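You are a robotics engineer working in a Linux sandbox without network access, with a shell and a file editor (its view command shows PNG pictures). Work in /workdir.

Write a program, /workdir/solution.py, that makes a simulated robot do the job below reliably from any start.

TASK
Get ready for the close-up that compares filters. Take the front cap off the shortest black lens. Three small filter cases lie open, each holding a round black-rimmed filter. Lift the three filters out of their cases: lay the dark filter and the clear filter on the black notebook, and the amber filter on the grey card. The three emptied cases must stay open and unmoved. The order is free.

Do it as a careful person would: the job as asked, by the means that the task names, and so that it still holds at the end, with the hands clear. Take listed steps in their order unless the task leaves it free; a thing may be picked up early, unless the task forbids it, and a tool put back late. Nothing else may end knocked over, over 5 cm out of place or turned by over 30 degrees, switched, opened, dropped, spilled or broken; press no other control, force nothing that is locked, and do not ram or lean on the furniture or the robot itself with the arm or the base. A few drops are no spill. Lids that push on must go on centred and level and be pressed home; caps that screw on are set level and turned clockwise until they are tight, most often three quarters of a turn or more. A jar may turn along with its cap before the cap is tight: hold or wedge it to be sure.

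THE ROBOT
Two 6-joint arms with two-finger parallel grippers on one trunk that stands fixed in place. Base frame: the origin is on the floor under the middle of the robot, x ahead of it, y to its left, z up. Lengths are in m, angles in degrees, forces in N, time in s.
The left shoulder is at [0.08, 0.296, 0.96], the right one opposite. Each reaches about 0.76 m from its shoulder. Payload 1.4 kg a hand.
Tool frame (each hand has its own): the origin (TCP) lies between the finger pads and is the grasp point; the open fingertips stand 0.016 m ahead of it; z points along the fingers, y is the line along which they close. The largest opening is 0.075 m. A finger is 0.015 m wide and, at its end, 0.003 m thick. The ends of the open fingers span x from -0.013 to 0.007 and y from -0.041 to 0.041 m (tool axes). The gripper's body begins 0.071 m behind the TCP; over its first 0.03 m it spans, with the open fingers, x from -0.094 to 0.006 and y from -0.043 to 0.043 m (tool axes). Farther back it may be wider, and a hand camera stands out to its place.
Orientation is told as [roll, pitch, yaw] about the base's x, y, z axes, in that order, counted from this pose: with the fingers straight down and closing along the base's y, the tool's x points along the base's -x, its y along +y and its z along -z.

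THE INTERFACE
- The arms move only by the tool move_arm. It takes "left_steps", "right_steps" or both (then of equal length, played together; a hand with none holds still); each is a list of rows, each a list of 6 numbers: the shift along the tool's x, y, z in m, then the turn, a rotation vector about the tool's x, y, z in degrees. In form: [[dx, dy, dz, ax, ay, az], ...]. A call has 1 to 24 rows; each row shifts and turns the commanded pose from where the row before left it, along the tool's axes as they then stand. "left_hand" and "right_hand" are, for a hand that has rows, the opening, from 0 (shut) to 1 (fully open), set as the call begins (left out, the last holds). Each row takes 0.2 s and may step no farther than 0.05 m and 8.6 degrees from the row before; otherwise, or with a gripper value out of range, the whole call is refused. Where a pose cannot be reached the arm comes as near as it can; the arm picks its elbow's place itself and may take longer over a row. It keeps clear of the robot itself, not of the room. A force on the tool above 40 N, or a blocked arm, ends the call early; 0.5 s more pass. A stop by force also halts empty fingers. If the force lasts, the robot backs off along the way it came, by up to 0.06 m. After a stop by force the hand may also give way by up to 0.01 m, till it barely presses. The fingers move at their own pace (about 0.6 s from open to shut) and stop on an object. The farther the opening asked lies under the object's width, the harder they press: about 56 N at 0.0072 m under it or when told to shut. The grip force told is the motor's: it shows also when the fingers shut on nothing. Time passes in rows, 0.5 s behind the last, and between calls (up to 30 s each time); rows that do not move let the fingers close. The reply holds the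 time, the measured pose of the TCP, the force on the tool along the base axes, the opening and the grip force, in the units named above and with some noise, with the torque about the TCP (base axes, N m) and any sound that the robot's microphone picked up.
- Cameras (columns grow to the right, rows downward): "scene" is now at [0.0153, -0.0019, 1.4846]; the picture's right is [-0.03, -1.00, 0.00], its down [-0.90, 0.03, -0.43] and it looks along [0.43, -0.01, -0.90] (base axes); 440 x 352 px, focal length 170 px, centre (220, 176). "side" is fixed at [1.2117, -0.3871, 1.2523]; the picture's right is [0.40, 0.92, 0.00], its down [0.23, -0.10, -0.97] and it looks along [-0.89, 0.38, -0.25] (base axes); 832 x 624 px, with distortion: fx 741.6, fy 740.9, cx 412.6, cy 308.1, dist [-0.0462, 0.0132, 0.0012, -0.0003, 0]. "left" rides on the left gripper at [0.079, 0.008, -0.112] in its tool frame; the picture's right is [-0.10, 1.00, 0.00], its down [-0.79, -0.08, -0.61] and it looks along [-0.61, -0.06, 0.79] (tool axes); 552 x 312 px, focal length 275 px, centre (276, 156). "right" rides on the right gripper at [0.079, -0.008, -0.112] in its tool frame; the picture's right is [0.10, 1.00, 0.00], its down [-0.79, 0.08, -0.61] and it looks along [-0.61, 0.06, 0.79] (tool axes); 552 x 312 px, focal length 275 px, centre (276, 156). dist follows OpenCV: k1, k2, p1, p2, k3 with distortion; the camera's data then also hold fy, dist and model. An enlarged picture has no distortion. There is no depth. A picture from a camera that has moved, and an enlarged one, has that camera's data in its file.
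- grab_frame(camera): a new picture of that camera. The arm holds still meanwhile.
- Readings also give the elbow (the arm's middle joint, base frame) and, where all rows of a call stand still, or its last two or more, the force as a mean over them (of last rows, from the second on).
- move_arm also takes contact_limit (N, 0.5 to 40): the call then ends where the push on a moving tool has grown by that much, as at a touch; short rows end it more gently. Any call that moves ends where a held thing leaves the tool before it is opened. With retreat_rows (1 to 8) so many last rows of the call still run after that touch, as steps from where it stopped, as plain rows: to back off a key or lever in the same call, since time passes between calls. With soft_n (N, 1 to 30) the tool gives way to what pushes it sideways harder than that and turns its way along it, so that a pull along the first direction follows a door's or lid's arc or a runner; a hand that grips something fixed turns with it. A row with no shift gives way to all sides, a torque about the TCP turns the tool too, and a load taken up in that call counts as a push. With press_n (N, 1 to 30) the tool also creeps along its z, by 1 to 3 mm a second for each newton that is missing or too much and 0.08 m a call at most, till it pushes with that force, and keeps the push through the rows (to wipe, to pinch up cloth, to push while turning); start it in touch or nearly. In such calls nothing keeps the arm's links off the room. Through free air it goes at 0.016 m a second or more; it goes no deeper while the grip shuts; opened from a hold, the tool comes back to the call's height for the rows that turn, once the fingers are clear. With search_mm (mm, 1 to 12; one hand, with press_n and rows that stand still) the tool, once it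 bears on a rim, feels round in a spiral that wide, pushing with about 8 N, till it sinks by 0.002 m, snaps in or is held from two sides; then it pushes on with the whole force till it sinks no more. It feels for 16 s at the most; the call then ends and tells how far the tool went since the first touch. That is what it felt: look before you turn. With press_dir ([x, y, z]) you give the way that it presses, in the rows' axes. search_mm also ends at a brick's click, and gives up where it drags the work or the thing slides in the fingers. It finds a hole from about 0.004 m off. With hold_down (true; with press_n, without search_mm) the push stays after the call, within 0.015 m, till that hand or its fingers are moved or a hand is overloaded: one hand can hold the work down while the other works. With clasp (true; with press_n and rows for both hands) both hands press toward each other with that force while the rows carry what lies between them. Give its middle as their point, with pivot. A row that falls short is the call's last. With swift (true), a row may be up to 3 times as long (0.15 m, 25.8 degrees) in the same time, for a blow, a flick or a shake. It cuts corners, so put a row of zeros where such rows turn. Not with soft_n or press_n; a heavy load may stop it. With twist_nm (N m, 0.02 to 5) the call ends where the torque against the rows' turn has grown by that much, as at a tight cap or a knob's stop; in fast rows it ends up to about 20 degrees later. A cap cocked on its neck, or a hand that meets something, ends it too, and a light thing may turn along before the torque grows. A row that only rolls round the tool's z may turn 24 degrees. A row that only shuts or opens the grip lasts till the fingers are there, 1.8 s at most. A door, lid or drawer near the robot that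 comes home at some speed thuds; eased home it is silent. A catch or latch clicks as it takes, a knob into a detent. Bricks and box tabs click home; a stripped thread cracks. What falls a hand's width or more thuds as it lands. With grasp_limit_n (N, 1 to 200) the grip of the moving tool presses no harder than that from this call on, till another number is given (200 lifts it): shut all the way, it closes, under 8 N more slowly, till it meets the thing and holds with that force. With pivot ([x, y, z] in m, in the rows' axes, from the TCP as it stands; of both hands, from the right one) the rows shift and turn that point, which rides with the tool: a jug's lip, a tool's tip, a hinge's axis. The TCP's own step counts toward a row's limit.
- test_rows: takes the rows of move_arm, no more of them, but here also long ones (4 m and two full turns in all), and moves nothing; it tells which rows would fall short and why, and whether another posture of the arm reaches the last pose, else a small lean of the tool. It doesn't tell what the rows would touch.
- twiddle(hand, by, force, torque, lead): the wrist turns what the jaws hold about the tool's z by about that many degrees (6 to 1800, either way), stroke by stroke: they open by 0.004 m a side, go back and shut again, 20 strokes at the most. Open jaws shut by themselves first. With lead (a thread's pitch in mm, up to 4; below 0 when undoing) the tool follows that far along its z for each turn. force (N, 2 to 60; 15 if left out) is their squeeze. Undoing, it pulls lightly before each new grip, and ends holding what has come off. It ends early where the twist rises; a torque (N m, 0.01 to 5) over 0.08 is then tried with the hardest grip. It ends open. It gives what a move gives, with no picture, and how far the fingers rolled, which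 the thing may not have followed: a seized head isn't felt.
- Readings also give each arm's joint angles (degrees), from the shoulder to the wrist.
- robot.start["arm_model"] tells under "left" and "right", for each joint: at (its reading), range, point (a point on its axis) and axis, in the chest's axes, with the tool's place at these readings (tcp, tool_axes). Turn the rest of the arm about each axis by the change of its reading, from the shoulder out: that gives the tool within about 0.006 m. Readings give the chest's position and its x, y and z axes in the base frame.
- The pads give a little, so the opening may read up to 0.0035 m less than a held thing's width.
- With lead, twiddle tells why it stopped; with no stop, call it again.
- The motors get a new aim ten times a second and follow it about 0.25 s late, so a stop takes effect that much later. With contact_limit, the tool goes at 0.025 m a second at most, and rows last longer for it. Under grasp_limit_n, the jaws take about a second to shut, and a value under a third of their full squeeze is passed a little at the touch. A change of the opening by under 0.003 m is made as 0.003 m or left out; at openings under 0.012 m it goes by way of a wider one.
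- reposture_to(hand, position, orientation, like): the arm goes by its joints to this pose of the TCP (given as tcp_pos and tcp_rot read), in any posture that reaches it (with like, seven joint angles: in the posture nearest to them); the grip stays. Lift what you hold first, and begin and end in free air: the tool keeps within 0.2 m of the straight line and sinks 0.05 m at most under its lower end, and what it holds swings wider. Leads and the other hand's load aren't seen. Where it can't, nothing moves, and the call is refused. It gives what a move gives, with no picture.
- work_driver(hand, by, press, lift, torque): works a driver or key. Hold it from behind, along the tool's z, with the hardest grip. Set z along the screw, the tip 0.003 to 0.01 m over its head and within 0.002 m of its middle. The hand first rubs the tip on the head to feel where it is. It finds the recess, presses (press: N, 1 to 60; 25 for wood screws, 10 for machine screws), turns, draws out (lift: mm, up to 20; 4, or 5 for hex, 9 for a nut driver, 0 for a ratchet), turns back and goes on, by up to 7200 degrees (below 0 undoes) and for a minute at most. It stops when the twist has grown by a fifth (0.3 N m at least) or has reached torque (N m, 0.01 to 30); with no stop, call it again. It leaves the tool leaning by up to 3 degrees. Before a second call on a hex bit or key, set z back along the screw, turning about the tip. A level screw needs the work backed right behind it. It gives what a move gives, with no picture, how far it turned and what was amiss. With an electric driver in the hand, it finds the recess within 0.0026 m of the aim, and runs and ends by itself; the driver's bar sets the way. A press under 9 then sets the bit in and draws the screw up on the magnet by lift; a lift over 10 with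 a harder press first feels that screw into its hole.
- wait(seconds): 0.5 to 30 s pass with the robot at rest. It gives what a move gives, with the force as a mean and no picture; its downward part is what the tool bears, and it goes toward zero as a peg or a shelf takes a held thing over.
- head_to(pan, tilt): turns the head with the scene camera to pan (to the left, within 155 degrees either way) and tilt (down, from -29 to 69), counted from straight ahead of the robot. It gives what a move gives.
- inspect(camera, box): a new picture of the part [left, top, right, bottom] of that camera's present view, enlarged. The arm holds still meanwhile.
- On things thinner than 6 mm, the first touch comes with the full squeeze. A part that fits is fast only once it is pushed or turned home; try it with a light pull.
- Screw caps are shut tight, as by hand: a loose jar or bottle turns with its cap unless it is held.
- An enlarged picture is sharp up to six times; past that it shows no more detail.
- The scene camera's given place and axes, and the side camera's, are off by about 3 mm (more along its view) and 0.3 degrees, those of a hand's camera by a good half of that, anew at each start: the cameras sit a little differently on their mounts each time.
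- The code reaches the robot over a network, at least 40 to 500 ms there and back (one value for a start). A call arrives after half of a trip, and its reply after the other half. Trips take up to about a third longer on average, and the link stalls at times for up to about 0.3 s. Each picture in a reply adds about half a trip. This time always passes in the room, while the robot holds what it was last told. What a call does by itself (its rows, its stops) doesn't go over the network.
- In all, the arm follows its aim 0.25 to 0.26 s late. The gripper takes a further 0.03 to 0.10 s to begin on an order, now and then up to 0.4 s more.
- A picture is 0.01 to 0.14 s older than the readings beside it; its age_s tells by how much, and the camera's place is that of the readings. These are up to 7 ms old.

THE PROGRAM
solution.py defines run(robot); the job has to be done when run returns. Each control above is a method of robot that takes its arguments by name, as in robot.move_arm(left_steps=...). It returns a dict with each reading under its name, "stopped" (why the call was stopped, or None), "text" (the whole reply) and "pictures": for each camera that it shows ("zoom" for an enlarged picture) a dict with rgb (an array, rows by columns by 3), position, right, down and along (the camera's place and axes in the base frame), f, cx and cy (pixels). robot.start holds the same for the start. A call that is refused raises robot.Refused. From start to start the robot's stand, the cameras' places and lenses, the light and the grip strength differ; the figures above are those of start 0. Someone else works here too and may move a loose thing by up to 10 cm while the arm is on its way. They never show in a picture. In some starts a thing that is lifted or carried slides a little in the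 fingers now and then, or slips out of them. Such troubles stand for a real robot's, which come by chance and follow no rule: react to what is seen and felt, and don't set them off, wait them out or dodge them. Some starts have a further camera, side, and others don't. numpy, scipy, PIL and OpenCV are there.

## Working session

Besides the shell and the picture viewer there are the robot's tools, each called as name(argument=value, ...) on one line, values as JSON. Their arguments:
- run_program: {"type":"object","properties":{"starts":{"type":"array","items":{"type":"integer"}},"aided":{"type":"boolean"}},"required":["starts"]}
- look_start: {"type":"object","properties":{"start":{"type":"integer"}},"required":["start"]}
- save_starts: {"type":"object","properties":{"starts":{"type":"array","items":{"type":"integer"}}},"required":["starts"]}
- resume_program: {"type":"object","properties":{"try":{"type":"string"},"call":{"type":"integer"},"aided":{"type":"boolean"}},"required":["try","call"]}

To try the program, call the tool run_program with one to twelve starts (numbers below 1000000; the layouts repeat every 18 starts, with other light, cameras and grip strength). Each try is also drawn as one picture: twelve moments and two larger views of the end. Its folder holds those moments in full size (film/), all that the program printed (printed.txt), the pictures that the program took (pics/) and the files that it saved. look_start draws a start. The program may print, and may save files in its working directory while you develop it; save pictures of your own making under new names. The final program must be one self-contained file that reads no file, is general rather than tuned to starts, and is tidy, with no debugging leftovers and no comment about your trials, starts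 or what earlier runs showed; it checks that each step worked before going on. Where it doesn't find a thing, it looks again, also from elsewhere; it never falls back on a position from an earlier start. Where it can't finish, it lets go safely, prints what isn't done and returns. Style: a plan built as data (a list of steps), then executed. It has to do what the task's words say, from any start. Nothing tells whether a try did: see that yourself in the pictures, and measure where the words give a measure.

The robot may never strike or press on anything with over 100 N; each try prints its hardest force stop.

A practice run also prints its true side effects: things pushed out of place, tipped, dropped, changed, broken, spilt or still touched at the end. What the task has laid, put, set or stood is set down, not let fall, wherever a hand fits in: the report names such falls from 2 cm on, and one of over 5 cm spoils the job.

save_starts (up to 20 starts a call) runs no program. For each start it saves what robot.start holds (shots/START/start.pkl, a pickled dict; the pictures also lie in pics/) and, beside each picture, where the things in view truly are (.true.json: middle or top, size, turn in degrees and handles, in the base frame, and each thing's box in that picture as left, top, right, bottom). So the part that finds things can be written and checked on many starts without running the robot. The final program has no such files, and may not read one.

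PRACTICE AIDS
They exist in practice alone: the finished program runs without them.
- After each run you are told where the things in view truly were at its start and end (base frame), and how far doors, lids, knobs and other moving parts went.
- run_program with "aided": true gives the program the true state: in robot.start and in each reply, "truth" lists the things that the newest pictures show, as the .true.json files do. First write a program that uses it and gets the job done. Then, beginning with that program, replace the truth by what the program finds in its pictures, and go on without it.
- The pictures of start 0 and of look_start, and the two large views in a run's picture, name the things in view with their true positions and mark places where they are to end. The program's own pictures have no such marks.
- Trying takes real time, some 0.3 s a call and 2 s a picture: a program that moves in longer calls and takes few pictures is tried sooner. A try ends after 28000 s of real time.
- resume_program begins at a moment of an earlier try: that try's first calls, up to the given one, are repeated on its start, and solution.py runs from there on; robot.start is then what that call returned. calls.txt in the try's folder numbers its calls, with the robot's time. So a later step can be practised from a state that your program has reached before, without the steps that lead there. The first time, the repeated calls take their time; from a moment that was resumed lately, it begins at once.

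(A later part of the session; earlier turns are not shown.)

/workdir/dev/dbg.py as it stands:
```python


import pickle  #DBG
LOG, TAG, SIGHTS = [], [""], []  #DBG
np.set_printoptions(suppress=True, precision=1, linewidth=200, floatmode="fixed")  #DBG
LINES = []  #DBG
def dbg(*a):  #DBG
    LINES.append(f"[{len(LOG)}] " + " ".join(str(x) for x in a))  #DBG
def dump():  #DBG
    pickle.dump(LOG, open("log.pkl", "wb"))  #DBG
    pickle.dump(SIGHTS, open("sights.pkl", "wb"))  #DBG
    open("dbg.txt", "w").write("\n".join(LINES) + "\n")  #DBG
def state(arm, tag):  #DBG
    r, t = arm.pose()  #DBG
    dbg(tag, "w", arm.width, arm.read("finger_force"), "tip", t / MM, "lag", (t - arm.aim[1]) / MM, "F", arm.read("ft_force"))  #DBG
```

View /tmp/m.png

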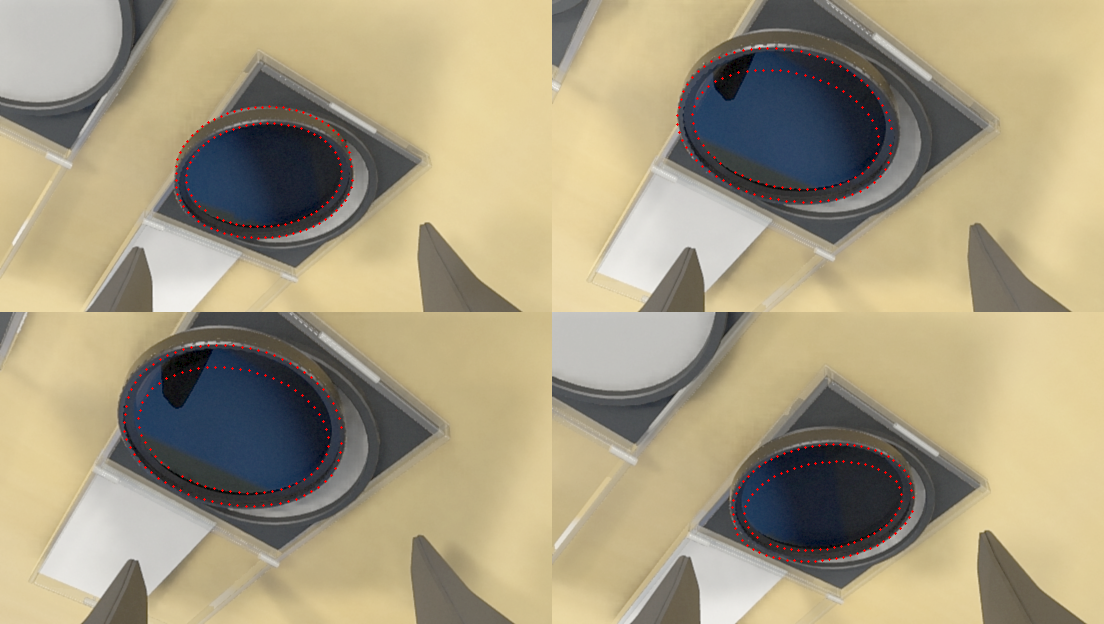

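```bash
cd /workdir; wc -l dev/p*.py dev/dbg.py; cat dev/p1.py
```

```text
   548 dev/p1.py
   540 dev/p1_028.py
   507 dev/p1_old.py
   236 dev/p2.py
   230 dev/p2_028.py
   213 dev/p2_old.py
   567 dev/p3.py
   575 dev/p3_028.py
   506 dev/p3_old.py
    15 dev/dbg.py
  3937 total
"""Uncap the short lens and lay the three filters out on the notebook and the grey card.

The head camera maps the table. A hand then fits the thing's outline in its own camera, steers
by that fit until its fingertips straddle the rim, carries the thing low and sets it down by
touch. A new map checks every step, and whatever is not in its place is fetched again.
"""
import itertools
from contextlib import suppress
from dataclasses import dataclass, field, replace
from typing import Callable

import cv2
import numpy as np

MM = 1e-3
DEG = np.pi / 180
UP = np.array([0.0, 0.0, 1.0])
LEVEL = np.eye(3)


# ---------------------------------------------------------------------------- geometry

def turn(vector):
    return cv2.Rodrigues(np.array(vector, float))[0]


def turn_vector(matrix):
    return cv2.Rodrigues(matrix)[0].ravel()


def tilt_of(rot):
    """The smallest rotation that takes the vertical to the z axis of rot."""
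    axis = np.cross(UP, rot[:, 2])
    return turn(axis / np.sinc(np.arctan2(np.linalg.norm(axis), rot[2, 2]) / np.pi))


def hand_rot(yaw, lean):
    """Tool axes with the fingers leaning forward from straight down, heading along yaw."""
    return turn(UP * yaw) @ turn([0, -lean, 0]) @ np.diag([-1.0, 1.0, -1.0])


def apart(a, b):
    return float(np.linalg.norm((np.asarray(a) - b)[:2]))


def lathe(*rings):
    """Corners of a convex turned solid from its (radius, height) pairs in mm."""
    a = np.linspace(0, 2 * np.pi, 48, endpoint=False)
    return MM * np.vstack([np.c_[r * np.cos(a), r * np.sin(a), np.full(len(a), z)] for r, z in rings])


def block(xs, ys, zs):
    """Corners of a box from its limits in mm."""
    return MM * np.array(list(itertools.product(xs, ys, zs)), float)


def hull_of(pixels):
    """Corner order, side lengths and outward normals of the convex hull of picture points."""
    order = cv2.convexHull(pixels.astype(np.float32), returnPoints=False)[:, 0]
    sides = np.roll(pixels[order], -1, 0) - pixels[order]
    lengths = np.linalg.norm(sides, axis=1) + 1e-9
    return order, lengths, np.c_[sides[:, 1], -sides[:, 0]] / lengths[:, None]


def depth_in(pixels, corners):
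    """How far each picture point lies inside the hull of the corners (negative outside)."""
    order, _, normals = hull_of(corners)
    return ((corners[order] * normals).sum(1) - pixels @ normals.T).min(1)


# ---------------------------------------------------------------------------- shapes

@dataclass(eq=False)
class Shape:
    """Convex solids standing on z = 0.

    ledge is the height at which a thing laid on it, or a fingertip beside its disc, comes to rest;
    opening is how wide the fingers go round the disc; usable tells which of its silhouette is sharp;
    window is the edge of its glass.
    """
    solids: list
    ledge: float = 0.0
    opening: float = 0.0
    usable: Callable = None
    window: np.ndarray = None

    @property
    def top(self):
        return max(solid[:, 2].max() for solid in self.solids)


DISC_RADIUS, DISC_HEIGHT = 30.2 * MM, 7.3 * MM
LENS_RADIUS = 38 * MM
CASE_PAD = (75.6 * MM, 67.6 * MM)
CASE_FLOOR = np.array([0.95, 1.12, 1.85])
CASE_LABEL = block((43, 116), (-33, 10), (2, 8))

OPEN_CASE = Shape([block((-39, 118), (-36, 36), (0, 11))], 6.3 * MM)
CASED_FILTER = Shape([block((-37.8, 37.8), (-33.8, 33.8), (1.85, 3)), lathe((34.4, 3), (34.4, 5.9)),
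                      lathe((30.2, 5), (30.2, 10.3))], 5.9 * MM, 65 * MM,
                     lambda rim: rim[:, 2] > 2.5 * MM, lathe((26.7, 7.5)))
CAPPED_LENS = Shape([lathe((33.5, 0), (33.5, 14)), lathe((31, 14), (36.6, 23), (36.6, 44)),
                     lathe((36.9, 44.5), (36.9, 53.6)), lathe((35.2, 53), (35.2, 58), (34.3, 59.8)),
                     lathe((32.4, 59), (32.4, 63)), lathe((30, 63), (30, 66.9), (27.5, 69))], 63 * MM, 63 * MM)
BARREL = Shape(CAPPED_LENS.solids[:-1], usable=lambda rim: rim[:, 2] < 56 * MM)
LOOSE_FILTER = Shape([lathe((29, 0), (30.2, 2), (30.2, 7.3))], 1.5 * MM, 70 * MM, window=lathe((26.7, 4.5)))
LOOSE_CAP = Shape([lathe((28.5, 0), (30, 2), (30, 5.9), (27.5, 8))], 1.5 * MM, 70 * MM)
BOARDS = {"notebook": Shape([block((-105, 105), (-75, 75), (0, 13))], 13 * MM),
          "grey card": Shape([block((-65, 65), (-50, 50), (0, 2))], 2 * MM)}

DARK, CLEAR, AMBER, CAP = "dark filter", "clear filter", "amber filter", "front cap"
FILTERS = (DARK, CLEAR, AMBER)

# The hand in its tool frame. TIP lies midway between the lowest corners of the leaning fingers.
TIP = np.array([4.5, 0, 15.4]) * MM
FULL_OPENING = 75 * MM
FINGER_END = MM * np.array([[4.5, 0, 15.4], [-6.4, 0, 15.5], [-29.3, 0, -10.4], [4.5, 0, -10.4],
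                            [4.5, 2.76, 15.4], [4.5, 7.38, -10.4]]) - TIP
FINGER_ROOT = np.vstack([FINGER_END[[2, 3, 5]], block((-64, 5), (0, 14), (-40,)) - TIP,
                         block((-64, 5), (0, 28), (-70, -58)) - TIP])
HAND_BODY = block((-100, 6), (-60, 60), (-105, -62)) - TIP
HAND_CAMERA = MM * np.array([[x, y, z] for x, z in ((82, -136), (100, -125), (90, -107), (72, -119))
                             for y in (-20, 20)]) - TIP


def both_fingers(part, opening):
    return [(part + [0, opening / 2, 0]) * [1, side, 1] for side in (1, -1)]


HAND_POINTS = np.array([a + share * (b - a)
                        for solid in both_fingers(FINGER_ROOT, LOOSE_FILTER.opening) + [HAND_BODY, HAND_CAMERA]
                        for a, b in itertools.combinations(solid, 2) for share in np.linspace(0, 1, 5)])


@dataclass(eq=False)
class Thing:
    """A shape at a pose: pos is the middle of its foot."""
    shape: Shape
    pos: np.ndarray
    rot: np.ndarray = field(default_factory=lambda: LEVEL)

    @property
    def corners(self):
        return np.vstack(self.shape.solids) @ self.rot.T + self.pos

    @property
    def face(self):
        return self.pos + self.rot[:, 2] * self.shape.top

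    @property
    def top(self):
        return self.corners[:, 2].max()

    def inside(self, points):
        """How far points lie within the footprint, seen from above (negative outside)."""
        return depth_in(np.atleast_2d(points)[:, :2], self.corners[:, :2])


# ---------------------------------------------------------------------------- pictures

class View:
    """A picture with its pinhole camera."""

    def __init__(self, rgb, eye, axes, f, centre):
        self.rgb, self.eye, self.axes, self.f, self.centre = rgb, eye, axes, f, centre
        self.size = np.array(rgb.shape[1::-1])

    @classmethod
    def of(cls, picture):
        return cls(np.asarray(picture["rgb"], np.float32), np.array(picture["position"], float),
                   np.array([picture["right"], picture["down"], picture["along"]], float),
                   float(picture["f"]), np.array([picture["cx"], picture["cy"]], float) - 0.5)

    def project(self, points):
        local = (points - self.eye) @ self.axes.T
        return self.centre + self.f * local[..., :2] / np.maximum(local[..., 2:], 5 * MM)

    def scale(self, point):
        """Pixels a metre at that point."""
        return self.f / max((point - self.eye) @ self.axes[2], 5 * MM)

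    def margin(self, pixels):
        return np.minimum(pixels, self.size - 1 - pixels).min(-1)

    def box_round(self, points):
        """The part of the picture that holds the points, or None if they are out of view."""
        pixels = self.project(points)
        low, high = np.maximum(pixels.min(0), 0), np.minimum(pixels.max(0), self.size)
        return [int(v) for v in (*low, *high)] if (high - low).min() > 12 else None

    def edge_image(self, point, on_black=False):
        """Brightness in which black things stand out from their ground, without thin glints."""
        width = int(round(MM * self.scale(point))) | 1
        red, _, blue = cv2.split(self.rgb)
        image = np.log(self.rgb.sum(2) + 20) if on_black else np.sqrt(np.maximum(red - 0.3 * blue, 0) + 5)
        return cv2.morphologyEx(image, cv2.MORPH_OPEN, np.ones((width, width), np.uint8))


def sample(image, pixels):
    pixels = np.asarray(pixels, np.float32)
    flat = pixels.reshape(len(pixels), -1, 2)
    values = cv2.remap(image, flat[..., 0], flat[..., 1], cv2.INTER_LINEAR, borderMode=cv2.BORDER_REPLICATE)
    return values.reshape(pixels.shape[:-1] + image.shape[2:])


def slopes(image, blur):
    smooth = cv2.GaussianBlur(image, (0, 0), blur)
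    return np.dstack([cv2.Sobel(smooth, cv2.CV_32F, *order) for order in ((1, 0), (0, 1))])


def paint(image, pixels, value):
    cv2.fillConvexPoly(image, cv2.convexHull(np.clip(pixels, -3e4, 3e4).astype(np.int32)), value)


class Outline:
    """Fits a dark shape to the edges in a picture, in which hidden solids cover parts of it.

    Its silhouette is darker than what lies beyond; the edge of its window may go either way.
    """

    def __init__(self, view, image, shape, near, hidden=()):
        self.view, self.shape = view, shape
        self.hidden = [view.project(solid) for solid in hidden]
        scale = view.scale(near)
        self.image = cv2.GaussianBlur(image, (0, 0), max(0.7, 0.25 * MM * scale))
        self.fine, self.coarse = (slopes(image, max(blur * MM * scale, 1.0)) for blur in (0.4, 1.0))
        self.faint = np.percentile(np.linalg.norm(self.fine, axis=2), 70) + 1e-6
        self.coarse /= np.linalg.norm(self.coarse, axis=2, keepdims=True) + 0.4 * np.percentile(abs(self.coarse), 98)
        for other in self.hidden:
            paint(self.coarse, other, (0, 0))

    def points(self, rot, pos, spacing=1.5 * MM, occluded=True):
        """Points on visible edges in the shape's frame, their normals in the picture, and which are the window's."""
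        view, shape, scale = self.view, self.shape, self.view.scale(pos)
        flat = [view.project(solid @ rot.T + pos) for solid in shape.solids]
        parts = [(solid, flat[:k] + flat[k + 1:]) for k, solid in enumerate(shape.solids)]
        found = []
        for part, others in parts + [(shape.window, [])] * (shape.window is not None):
            order, lengths, outward = hull_of(view.project(part @ rot.T + pos))
            ends = np.cumsum(lengths)
            along = np.linspace(0, ends[-1], min(int(ends[-1] / (spacing * scale)), 600) + 3)[1:-1]
            side = np.searchsorted(ends, along)
            share = ((ends[side] - along) / lengths[side])[:, None]
            rim = share * part[order[side]] + (1 - share) * part[np.roll(order, -1)[side]]
            pixels = view.project(rim @ rot.T + pos)
            keep = view.margin(pixels) > 3
            for other in others:
                keep &= depth_in(pixels, other) < 0
            for other in self.hidden if occluded else ():
                keep &= depth_in(pixels, other) < -1.5 * MM * scale
            if shape.usable:
                keep &= shape.usable(rim)
            found.append((rim[keep], outward[side][keep], np.full(keep.sum(), part is shape.window)))
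        return [np.concatenate(column) for column in zip(*found)]

    def slide(self, rot, pos, reach):
        """The position within reach, across the view, at which the shape meets the most edge."""
        view, scale = self.view, self.view.scale(pos)
        points, normals, either = self.points(rot, pos, 3 * MM, occluded=False)
        if len(points) < 10:
            return pos
        steps = np.arange(-reach, reach + MM / 2, MM)
        shifts = np.array(list(itertools.product(steps, steps)))
        met = (sample(self.coarse, view.project(points @ rot.T + pos) + shifts[:, None] * scale) * normals).sum(2)
        return pos + shifts[np.argmax(np.where(either, abs(met), met).sum(1))] @ view.axes[:2]

    def support(self, rot, pos):
        """The share of the shape's edges that lie along edges of the picture."""
        points, normals, either = self.points(rot, pos)
        if len(points) < 20:
            return 0.0
        slope = sample(self.fine, self.view.project(points @ rot.T + pos))
        strength = np.linalg.norm(slope, axis=1) + 1e-9
        along = (slope * normals).sum(1) / strength
        return float(np.mean(along ** 8 * (either | (along > 0)) * strength / (strength + self.faint)))

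    def edges(self, pixels, normals, either, reach):
        """Distance along each normal to the best step in brightness, and that step's strength."""
        steps = np.arange(-np.ceil(reach) - 1, np.ceil(reach) + 1.1, 0.5)
        profile = sample(self.image, pixels[:, None] + steps[:, None] * normals[:, None])
        slope, steps = profile[:, 2:] - profile[:, :-2], steps[1:-1]
        slope[either] = abs(slope[either])
        best = np.argmax((slope * np.exp(-0.5 * (steps / reach) ** 2))[:, 1:-1], 1) + 1
        before, peak, after = (slope[np.arange(len(best)), best + k] for k in (-1, 0, 1))
        fine = np.clip(0.5 * (before - after) / np.minimum(before - 2 * peak + after, -1e-6), -1, 1)
        return steps[best] + 0.5 * fine, np.where((peak >= before) & (peak >= after), np.maximum(peak, 0), 0)

    def fit(self, rot, pos, spread, reaches, start=np.zeros(6)):
        """Refine a pose whose shift and turn are uncertain by spread, beginning with those of start.

        Returns rot, pos and their support.
        """
        view, scale, spread = self.view, self.view.scale(pos), np.asarray(spread, float)
        moved = np.array(start)
        for reach in reaches:
            now_rot, now_pos = turn(moved[3:]) @ rot, pos + moved[:3]
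            points, normals, either = self.points(now_rot, now_pos)
            if len(points) < 20:
                return rot, pos, 0.0
            arms = points @ now_rot.T
            pixels = view.project(arms + now_pos)
            offsets, strength = self.edges(pixels, normals, either, max(reach * MM * scale, 2.0))
            weights = np.clip(strength / (0.6 * np.percentile(strength, 75) + 1e-6), 0, 1) ** 2
            shift = np.stack([((view.project(arms + now_pos + 1e-5 * axis) - pixels) * normals).sum(1)
                              for axis in np.eye(3)], 1) / 1e-5
            jacobian = np.c_[shift, np.cross(arms, shift)]
            noise, step = max(reach * MM * scale / 3, 0.5), np.zeros(6)
            for _ in range(5):
                miss = (offsets - jacobian @ step) / noise
                trust = weights / (1 + miss ** 2) / (2 * noise) ** 2
                step = np.linalg.solve(jacobian.T @ (jacobian * trust[:, None]) + np.diag(spread ** -2),
                                       jacobian.T @ (trust * offsets) - moved / spread ** 2)
            moved += step
        rot, pos = turn(moved[3:]) @ rot, pos + moved[:3]
        return rot, pos, self.support(rot, pos)

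    def search(self, rot, pos, spread, reach):
        """The best fit within reach. Shadows and glass draw edges side by side, so it begins at several poses."""
        ray = (pos - self.view.eye) / np.linalg.norm(pos - self.view.eye)
        tilts = [np.zeros(3)]
        if spread[3] > 5 * DEG:
            tilts += [turn(UP * way * DEG)[0] * spread[3] * (1 + way % 60 / 30) for way in range(0, 360, 30)]
        starts = [np.r_[self.slide(turn(tilt) @ rot, pos + ray * depth, reach) - pos, tilt]
                  for tilt in tilts for depth in (0, -10 * MM, 10 * MM)]
        best = max((self.fit(rot, pos, spread, (4, 3, 2, 1.5, 1, 1), start) for start in starts), key=lambda fit: fit[2])
        nudges = np.vstack([2 * MM * self.view.axes[:2], 6 * MM * ray])
        starts = [np.r_[best[1] - pos + nudge, turn_vector(best[0] @ rot.T)] for nudge in (*nudges, *-nudges)]
        return max([best] + [self.fit(rot, pos, spread, (2.5, 2, 1.5, 1, 1), start) for start in starts],
                   key=lambda fit: fit[2])


def against_wood(rgb):
    """The picture's colours relative to the table's wood, which undoes exposure and colour cast."""
    small = rgb[::3, ::3].reshape(-1, 3)
    wood = (small[:, 0] > 1.35 * small[:, 2]) & (small[:, 0] > 70)
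    if wood.sum() < 50:
        return rgb / np.float32([200, 165, 95])
    lit = small[wood][:, 0] >= np.percentile(small[wood][:, 0], 30)
    return rgb / np.median(small[wood][lit], 0)


def lightness(relative):
    return relative[..., :2].mean(-1)


def greyness(relative):
    """About 0 on wood, lit or shaded, and about 0.75 on white, grey or black."""
    return np.log((relative[..., 2] + 0.03) / (relative[..., 0] + 0.03))


def is_wood(relative):
    return (greyness(relative) < 0.36) & (lightness(relative) > 0.2)


def disc_kinds(face, ground):
    """Which discs may show this colour when they lie on a ground of that colour."""
    if lightness(face) < min(0.25, 0.55 * lightness(ground)):
        return DARK, CAP
    return (AMBER,) if greyness(face) < greyness(ground) - 0.33 else (CLEAR,)


# ---------------------------------------------------------------------------- the table's map

def band(distance, low, high):
    """Weights that average over the region where the distance lies between low and high."""
    region = (distance > low) & (distance < high)
    return region / max(region.sum(), 1)


class TableMap(View):
    """Pictures from one viewpoint, redrawn as the table seen from above at 1 mm a pixel.

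    Only the wood and what it encloses counts as known; the rest is floor or out of view.
    """

    NEAR, FAR, HALF_WIDTH = 0.30, 0.78, 0.63
    COARSE = 3

    def __init__(self, views, height, hidden=()):
        self.height = height
        eye = views[0].eye
        rows, columns = round((self.FAR - self.NEAR) / MM), round(2 * self.HALF_WIDTH / MM)
        super().__init__(np.ones((rows, columns, 3), np.float32), eye,
                         np.array([[0, -1.0, 0], [-1.0, 0, 0], [0, 0, -1.0]]), (eye[2] - height) / MM,
                         np.array([self.HALF_WIDTH - eye[1], self.FAR - eye[0]]) / MM)
        self.ground = self.point(np.stack(np.meshgrid(np.arange(columns), np.arange(rows)), -1))
        best = np.zeros((rows, columns))
        for view in views:
            seen = np.ones(view.rgb.shape[:2], np.float32)
            for outline in hidden:
                paint(seen, outline, 0)
            pixels = view.project(self.ground)
            margin = view.margin(pixels) * (sample(seen, pixels) > 0.99)
            better = margin > best
            self.rgb[better] = sample(against_wood(view.rgb), pixels)[better]
            best[better] = margin[better]
        self.smooth = cv2.GaussianBlur(self.rgb, (0, 0), 1.0)
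        self.wood = is_wood(self.smooth)
        _, regions = cv2.connectedComponents(np.pad(np.uint8(~self.wood | (best <= 0)), 1, constant_values=1))
        self.known = (best > 0) & (regions != regions[0, 0])[1:-1, 1:-1]

    def align(self, view):
        """The view with its camera turned until its wood agrees best with this map's."""
        known = self.known[::6, ::6]
        points, signs = self.ground[::6, ::6][known], np.where(self.wood[::6, ::6][known], 0.0, 1.0)
        other = cv2.GaussianBlur(np.float32(~is_wood(against_wood(view.rgb))), (0, 0), 2.0)

        def turned(swing):
            return View(view.rgb, view.eye, view.axes @ turn(swing), view.f, view.centre)

        def agreement(swing):
            pixels = turned(swing).project(points)
            seen = view.margin(pixels) > 0
            return np.corrcoef(sample(other, pixels[seen]), signs[seen])[0, 1]

        best = np.zeros(3)
        for step in np.array([3, 1, 0.3]) * DEG:
            best = max(best + step * np.array(list(itertools.product(range(-2, 3), repeat=3))), key=agreement)
        dbg("  align", best / DEG, round(agreement(best), 2))  #DBG
        return turned(best)

    def point(self, pixels, above=0.0):
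        """The point at that height over the table which shows at these pixels."""
        rays = np.concatenate([(pixels - self.centre) / self.f, np.ones(np.shape(pixels)[:-1] + (1,))], -1)
        return self.eye + rays @ self.axes * (self.eye[2] - self.height - above)

    def evidence(self, mask, ignore=()):
        """A mask at coarse scale: +1 where it holds, -1 where not, 0 where nothing can be told."""
        signed = np.where(mask, 1, -1).astype(np.float32) * self.known
        for solid in ignore:
            paint(signed, self.project(solid), 0)
        return cv2.resize(signed, None, fx=1 / self.COARSE, fy=1 / self.COARSE, interpolation=cv2.INTER_AREA)

    def match(self, shape, layers, yaws, radius, count):
        """Best poses of a pattern. layers(x, y) pairs evidence with weights in the shape's frame."""
        above = shape.top / 2
        steps = np.arange(-radius, radius + MM, self.COARSE * MM)
        steps = (steps - steps.mean()) * (self.eye[2] - self.height - above) / (self.eye[2] - self.height)
        x, y = np.meshgrid(-steps, -steps, indexing="ij")
        scores = []
        for yaw in yaws:
            parts = layers(x * np.cos(yaw) + y * np.sin(yaw), y * np.cos(yaw) - x * np.sin(yaw))
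            scores.append(sum(cv2.filter2D(evidence, -1, np.float32(weights), borderType=cv2.BORDER_CONSTANT)
                              for evidence, weights in parts))
        best, which = np.max(scores, 0), np.argmax(scores, 0)
        found = []
        for _ in range(count):
            row, column = np.unravel_index(np.argmax(best), best.shape)
            pos = self.point((np.array([column, row]) + 0.5) * self.COARSE - 0.5, above) - above * UP
            found.append((float(best[row, column]), Thing(shape, pos, turn(UP * yaws[which[row, column]]))))
            cv2.circle(best, (int(column), int(row)), 60 // self.COARSE, -1, -1)
        return found

    def refine(self, thing, reach=0.0):
        """The thing moved on the table to where its outline fits best, and how well it fits."""
        outline = Outline(self, self.rgb[..., 0] - 0.15 * self.rgb[..., 2], Shape(thing.shape.solids), thing.pos)
        pos = outline.slide(thing.rot, thing.pos, reach) if reach else thing.pos
        rot, pos, support = outline.fit(thing.rot, pos, [4 * MM] * 2 + [1e-5] * 3 + [4 * DEG], (3, 3, 2))
        dbg('  refine', round(support, 2))  #DBG
        return Thing(thing.shape, pos, rot), support

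    def find_board(self, name, ignore):
        shape, light = BOARDS[name], lightness(self.smooth)
        shade = light < 0.5 if name == "notebook" else (light > 0.22) & (light < 1.05)
        inside, other = self.evidence(~self.wood & shade), self.evidence(~self.wood, ignore)
        half = shape.solids[0].max(0)

        def layers(x, y):
            out = np.maximum(abs(x) - half[0], abs(y) - half[1])
            return [(inside, 0.3 * band(out, -1, 0)),
                    (other, 0.3 * band(out, -10 * MM, 0) - 0.4 * band(out, 0, 10 * MM))]

        (score, board), = self.match(shape, layers, np.arange(-88, 92, 4) * DEG, 0.15, 1)
        dbg("  board", name, round(score, 2))  #DBG
        return board if score > 0.55 else None

    def find_cases(self):
        light = lightness(self.smooth)
        black = self.evidence(~self.wood & (light < 0.36))
        white = self.evidence(~self.wood & (light > 0.42))
        low, high = CASE_LABEL.min(0), CASE_LABEL.max(0)

        def layers(x, y):
            out = np.maximum(abs(x) - CASE_PAD[0] / 2, abs(y) - CASE_PAD[1] / 2)
            pad = np.maximum(out, DISC_RADIUS - np.hypot(x, y))
            label = np.maximum(np.maximum(low[0] - x, x - high[0]), np.maximum(low[1] - y, y - high[1]))
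            return [(black, 0.4 * band(pad, -1, 0) - 0.25 * band(out, 3 * MM, 11 * MM)),
                    (white, 0.25 * band(label, -1, 0) - 0.1 * band(label, 3 * MM, 11 * MM))]

        cases = []
        for score, rough in self.match(CASED_FILTER, layers, np.arange(-180, 180, 6) * DEG, 0.135, len(FILTERS)):
            dbg("  case", round(score, 2))  #DBG
            if score > 0.5:
                fine, support = self.refine(rough)
                case = fine if support > 0.4 else rough
                cases.append(Thing(OPEN_CASE, case.pos, case.rot))
        return cases

    def find_lens(self, ignore):
        """The short lens; a taller one does not fit its silhouette."""
        black = self.evidence(~self.wood & (lightness(self.smooth) < 0.3), ignore)
        pixels = (np.argwhere(np.ones_like(black))[:, ::-1] + 0.5) * self.COARSE - 0.5
        best = 0.5, None
        for _, blob in self.match(CAPPED_LENS, lambda x, y: [(black, band(np.hypot(x, y), -1, LENS_RADIUS))],
                                  [0.0], 0.05, 3):
            lens = Thing(CAPPED_LENS, self.refine(blob, 25 * MM)[0].pos)
            depth = depth_in(pixels, self.project(lens.corners))
            score = black.ravel() @ (0.6 * band(depth, 0, np.inf) - 0.4 * band(depth, -12, -3))
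            dbg("  lens", round(score, 2))  #DBG
            best = max(best, (score, lens), key=lambda pair: pair[0])
        return best[1]

    def find_rims(self):
        """Pixels on which a black rim of a filter's size is centred."""
        light = cv2.GaussianBlur(np.log(lightness(self.rgb) + 0.02), (0, 0), 0.8)
        light[~self.known] = np.nan
        pad, step = 45, 2
        padded = np.pad(light, pad, constant_values=np.nan)

        def at(radius, angle):
            row, column = pad + round(radius * np.sin(angle)), pad + round(radius * np.cos(angle))
            return padded[row:row + len(light):step, column:column + light.shape[1]:step]

        contrast = [np.mean([(at(35, a) + at(37, a) - at(28, a) - at(29, a)) / 2
                             for a in (sector + np.array([-7.5, 0, 7.5])) * DEG], 0)
                    for sector in np.arange(0, 360, 22.5)]
        score = np.float32(np.sort(np.nan_to_num(contrast), 0)[2:9].mean(0))
        rims = []
        while score.max() > 0.28 and len(rims) < 10:
            row, column = np.unravel_index(np.argmax(score), score.shape)
            rims.append(np.array([column, row], float) * step)
            dbg("  rim", round(float(score.max()), 2), self.point(rims[-1])[:2] / MM)  #DBG
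            cv2.circle(score, (int(column), int(row)), 25 // step, -1, -1)
        return rims

    def colour(self, pixel, inner, outer):
        """The middling colour of an annulus round a pixel; its radii are in mm."""
        a = np.arange(0, 360, 7.5) * DEG
        ring = pixel + np.linspace(inner, outer, 8)[:, None, None] * np.c_[np.cos(a), np.sin(a)]
        return np.median(sample(self.rgb, ring).reshape(-1, 3), 0)

    def bare_spots(self):
        """Points of the table with room for a disc and the fingers, well away from its front edge."""
        room = cv2.distanceTransform(np.pad(np.uint8(self.wood & self.known), 1), cv2.DIST_L2, 5)[1:-1, 1:-1] * MM
        x = self.ground[..., 0]
        beyond = np.where(~self.known & (x < self.NEAR + 0.13), x, self.NEAR).max(0)
        front = np.percentile(beyond[abs(self.ground[0, :, 1]) < 0.4], 80)
        return self.ground[::10, ::10][((room > DISC_RADIUS + 18 * MM) & (x > front + 85 * MM))[::10, ::10]]
```

```bash
cd /workdir; cat dev/dbg.py; cat dev/p2.py
```

```text
import pickle  #DBG
LOG, TAG, SIGHTS = [], [""], []  #DBG
np.set_printoptions(suppress=True, precision=1, linewidth=200, floatmode="fixed")  #DBG
LINES = []  #DBG
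def dbg(*a):  #DBG
    LINES.append(f"[{len(LOG)}] " + " ".join(str(x) for x in a))  #DBG
def dump():  #DBG
    pickle.dump(LOG, open("log.pkl", "wb"))  #DBG
    pickle.dump(SIGHTS, open("sights.pkl", "wb"))  #DBG
    open("dbg.txt", "w").write("\n".join(LINES) + "\n")  #DBG
def state(arm, tag):  #DBG
    r, t = arm.pose()  #DBG
    dbg(tag, "w", arm.width, arm.read("finger_force"), "tip", t / MM, "lag", (t - arm.aim[1]) / MM, "F", arm.read("ft_force"))  #DBG


# ---------------------------------------------------------------------------- the robot

TABLE_HEIGHT = 0.90
TRAVEL_HEIGHT = TABLE_HEIGHT + 0.10
GRIP_FORCE, CAP_FORCE, BARREL_FORCE = 6.0, 14.0, 35.0
# The straighter the elbow, the less exactly the hand follows its aim.
LEAST_BEND, STEADY_BEND = 22 * DEG, 42 * DEG
TOUCH_STEP = 2.5 * MM
DISC_GRIP = 2 * DISC_RADIUS - 8 * MM


class Trouble(Exception):
    """Something did not go as it should."""


class Rig:
    """The robot's controls, its latest readings and its arms."""

    def __init__(self, robot):
        self.robot, self.readings = robot, robot.start
        self.arms = [Arm(self, "left", 1), Arm(self, "right", -1)]

    def call(self, control, **arguments):
        try:
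            reply = getattr(self.robot, control)(**arguments)
        except self.robot.Refused as refusal:
            raise Trouble(f"{control} was refused: {refusal}") from refusal
        if "left_tcp_pos" in reply:
            self.readings = reply
        LOG.append((control, arguments, reply, TAG[0]))  #DBG
        return reply

    def picture(self, camera):
        return View.of(self.call("grab_frame", camera=camera)["pictures"][camera])

    def zoom(self, camera, box):
        return View.of(self.call("inspect", camera=camera, box=box)["pictures"]["zoom"])


class Chain:
    """The joints of one arm, to tell beforehand which poses it reaches and how it gives way."""

    STIFFNESS = np.array([80.0, 80.0, 80.0, 10.0, 10.0, 10.0])
    ELBOW = 2

    def __init__(self, model, chest):
        self.moving = moving = np.linalg.norm(model["axis"], axis=1) > 0.5
        self.angles, self.limits = (np.array(model[key])[moving] * DEG for key in ("at", "range"))
        self.points = np.array(model["point"])[moving] + chest
        self.axes = np.array([axis / np.linalg.norm(axis) for axis in np.array(model["axis"])[moving]])
        self.rot = turn(turn_vector(np.array(model["tool_axes"]).T))
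        self.tip = np.array(model["tcp"]) + chest + self.rot @ TIP

    def forward(self, changes):
        rot, shift, axes, points = LEVEL, np.zeros(3), [], []
        for axis, point, change in zip(self.axes, self.points, changes):
            axes.append(rot @ axis)
            points.append(rot @ point + shift)
            rot = rot @ turn(axis * change)
            shift = points[-1] - rot @ point
        tip = rot @ self.tip + shift
        return rot @ self.rot, tip, np.c_[np.cross(axes, tip - points), axes].T

    def reaches(self, rot, tip, margin=6 * DEG, bend=0.0):
        """Whether it reaches that pose with every joint clear of its limits and the elbow bent so far."""
        changes = np.zeros(len(self.angles))
        for _ in range(25):
            now_rot, now_tip, jacobian = self.forward(changes)
            error = np.r_[tip - now_tip, turn_vector(rot @ now_rot.T)]
            if np.linalg.norm(error) < 0.5 * MM:
                angles = self.angles + changes
                slack = np.minimum(angles - self.limits[:, 0], self.limits[:, 1] - angles)
                return slack.min() > margin and angles[self.ELBOW] > bend
            step = np.linalg.solve(jacobian.T @ jacobian + 1e-5 * np.eye(len(changes)), jacobian.T @ error)
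            changes += step * min(1.0, 0.4 / abs(step).max())
        return False

    def leaned(self, rot, tip):
        """That pose, leaning further forward if the wrist cannot point down so steeply there."""
        rots = (rot @ turn([0, -more, 0]) for more in np.arange(0, 41, 4) * DEG)
        return next((each for each in rots if self.reaches(each, tip, 10 * DEG, LEAST_BEND)), rot), tip

    def give(self, angles, force):
        """The shift and turn of the hand under a force on TIP, at these joint readings."""
        jacobian = self.forward(np.array(angles)[self.moving] * DEG - self.angles)[2]
        return np.split(jacobian @ (force @ jacobian[:3] / self.STIFFNESS), 2)


class Arm:
    """One arm. A pose is the tool's axes and the place of TIP, as the motors read them.

    The readings are some degrees and millimetres off. tilt and offset tell how the room showed
    in them when the hand camera last fitted something level.
    """

    def __init__(self, rig, side, sign):
        self.rig, self.side, self.sign = rig, side, sign
        self.chain = Chain(rig.robot.start["arm_model"][side], rig.robot.start["chest position"])
        self.aim = rot, tip = self.pose()
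        view = View.of(rig.robot.start["pictures"][side])
        self.camera = View(view.rgb, (view.eye - tip) @ rot, view.axes @ rot, view.f, view.centre)
        self.mount_errors = []
        self.tilt, self.offset = LEVEL, np.zeros(3)

    def read(self, name):
        return self.rig.readings[f"{self.side}_{name}"]

    def pose(self):
        roll, pitch, yaw = np.array(self.read("tcp_rot")) * DEG
        rot = turn(UP * yaw) @ turn([0, pitch, 0]) @ turn([roll, 0, 0]) @ hand_rot(0, 0)
        return rot, self.read("tcp_pos") + rot @ TIP

    @property
    def tip(self):
        return self.pose()[1]

    @property
    def width(self):
        return self.read("gripper_width")

    @property
    def eye(self):
        rot, tip = self.pose()
        return tip + rot @ self.camera.eye

    def holds_disc(self):
        return -5 * MM < self.width - 2 * DISC_RADIUS < 1.2 * MM and self.read("finger_force") > 1.5

    def play(self, rows, **options):
        """Send the rows. After a stop or a row out of reach the robot aims where the hand is."""
        for first in range(0, len(rows), 24):
            reply = self.rig.call("move_arm", **{f"{self.side}_steps": rows[first:first + 24]}, **options)
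            if reply["stopped"] or "out of reach" in reply["text"]:
                short, self.aim = np.linalg.norm(self.tip - self.aim[1]), self.pose()
                dbg("SHORT", round(short / MM), reply["stopped"])  #DBG
                if reply["stopped"] or short > 25 * MM:
                    raise Trouble(f"the {self.side} arm stopped: {reply['stopped'] or 'out of reach'}")
                return

    def move(self, *poses, pace=35 * MM):
        """Aim along straight legs, each eased in and out, at no more than pace a row."""
        rows = []
        for end_rot, end_tip in poses:
            start_rot, start_tip = rot, tip = self.aim
            swing = turn_vector(end_rot @ start_rot.T)
            length = max(np.linalg.norm(end_tip - start_tip) / pace, np.linalg.norm(swing) / (8 * DEG))
            count = 1 + int(np.pi / 2 * length)
            for share in (1 - np.cos(np.arange(1, count + 1) * np.pi / count)) / 2:
                next_rot, next_tip = turn(swing * share) @ start_rot, start_tip + share * (end_tip - start_tip)
                shift = next_tip - next_rot @ TIP - (tip - rot @ TIP)
                rows.append(np.r_[shift @ rot, turn_vector(rot.T @ next_rot) / DEG].tolist())
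                rot, tip = next_rot, next_tip
            self.aim = end_rot, end_tip
        self.play(rows)

    def shift(self, by, pace=12 * MM):
        self.move((self.aim[0], self.aim[1] + by), pace=pace)

    def relax(self):
        """Aim where the hand is, so that it stops pressing and friction holds it."""
        self.move(self.pose())

    def push(self, rot, tip, force):
        """Aim beyond a pose so that the hand, if it is held there, exerts just that force."""
        shift, swing = self.chain.give(self.read("joint angles"), force)
        self.move((turn(swing) @ rot, tip + shift), pace=5 * MM)

    def sink_to(self, rot, tip):
        """Come to a pose from above and from one side, so that friction and play act alike each time."""
        now_rot, now_tip = self.pose()
        rot, tip = rot @ now_rot.T @ self.aim[0], self.aim[1] + tip - now_tip
        aside = turn(rot @ [1.5 * DEG, 0, 1.5 * DEG]) @ rot, tip + 18 * MM * UP - 8 * MM * rot[:, 1]
        self.move(aside, (rot, tip + 14 * MM * UP), (rot, tip), pace=8 * MM)

    def touch_down(self, floor, normal, doubt):
        """Lower the hand until it stalls, and take the push off again.

        TIP is expected to stall at the floor point; it goes no further beyond that than doubt.
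        """
        gaps = [(self.tip - floor) @ normal]
        while gaps[-1] > -doubt and len(gaps) < 35:
            self.shift(-normal * np.clip(gaps[-1] - 10 * MM, TOUCH_STEP, 40 * MM))
            gaps.append((self.tip - floor) @ normal)
            state(self, f"   down {gaps[-1] / MM:.1f}")  #DBG
            steps = 1 if max(gaps[-1], doubt) < 2 * MM else 2
            if len(gaps) > steps + 1 and gaps[-1 - steps] - gaps[-1] < MM:
                self.shift(normal * steps * TOUCH_STEP)
                return

    def grip(self, opening, force=GRIP_FORCE):
        self.play([[0.0] * 6], **{f"{self.side}_hand": min(opening / FULL_OPENING, 1.0)}, grasp_limit_n=force)

    def let_go(self):
        """Open just enough to free what is held, and lift the fingers clear of it."""
        self.relax()
        if self.read("finger_force") > 1.5:
            self.grip(self.width + 8 * MM)
        self.shift(UP * 28 * MM)

    def rise(self):
        """Straight up to where the hand passes over everything."""
        rot, tip = self.pose()
        self.move(self.chain.leaned(rot, tip + UP * max(TRAVEL_HEIGHT - tip[2], 0)), pace=25 * MM)

    def park(self):
        """Beside the table and out of the head camera's view."""
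        place = np.array([0.26, self.sign * 0.52, TRAVEL_HEIGHT + 0.01])
        for _ in range(3):
            if apart(self.tip, place) > 30 * MM:
                with suppress(Trouble):
                    self.rise()
                    self.move((hand_rot(self.sign * 45 * DEG, 20 * DEG), place))

    def own_solids(self):
        """The parts of the hand that its camera sees."""
        rot, tip = self.pose()
        solids = both_fingers(FINGER_END, self.width) + both_fingers(FINGER_ROOT, self.width) + [HAND_BODY]
        return [solid @ rot.T + tip for solid in solids]

    def look_at(self, points):
        """An enlarged picture of the points and of the fingertips, which tell where the camera sits."""
        rot, tip = self.pose()
        ends = both_fingers(block((-8, 4), (0, 12), (-18, 6)), self.width)
        view = self.rig.zoom(self.side, self.camera.box_round(np.vstack([(points - tip) @ rot] + ends)))
        fingers = Outline(view, view.edge_image(tip),
                          Shape(both_fingers(FINGER_END, self.width), usable=lambda rim: rim[:, 2] > -16 * MM), tip)
        _, pos, support = fingers.fit(rot, fingers.slide(rot, tip, 5 * MM), [3 * MM] * 3 + [1e-5] * 3,
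                                      (3, 2, 1.5, 1, 1))
        if support > 0.65:
            self.mount_errors.append((pos - tip) @ rot)
        dbg("   fingers", (pos - tip) @ rot / MM, round(support, 2))  #DBG
        if self.mount_errors:
            view.eye = view.eye - rot @ np.median(self.mount_errors, 0)
        return view
```

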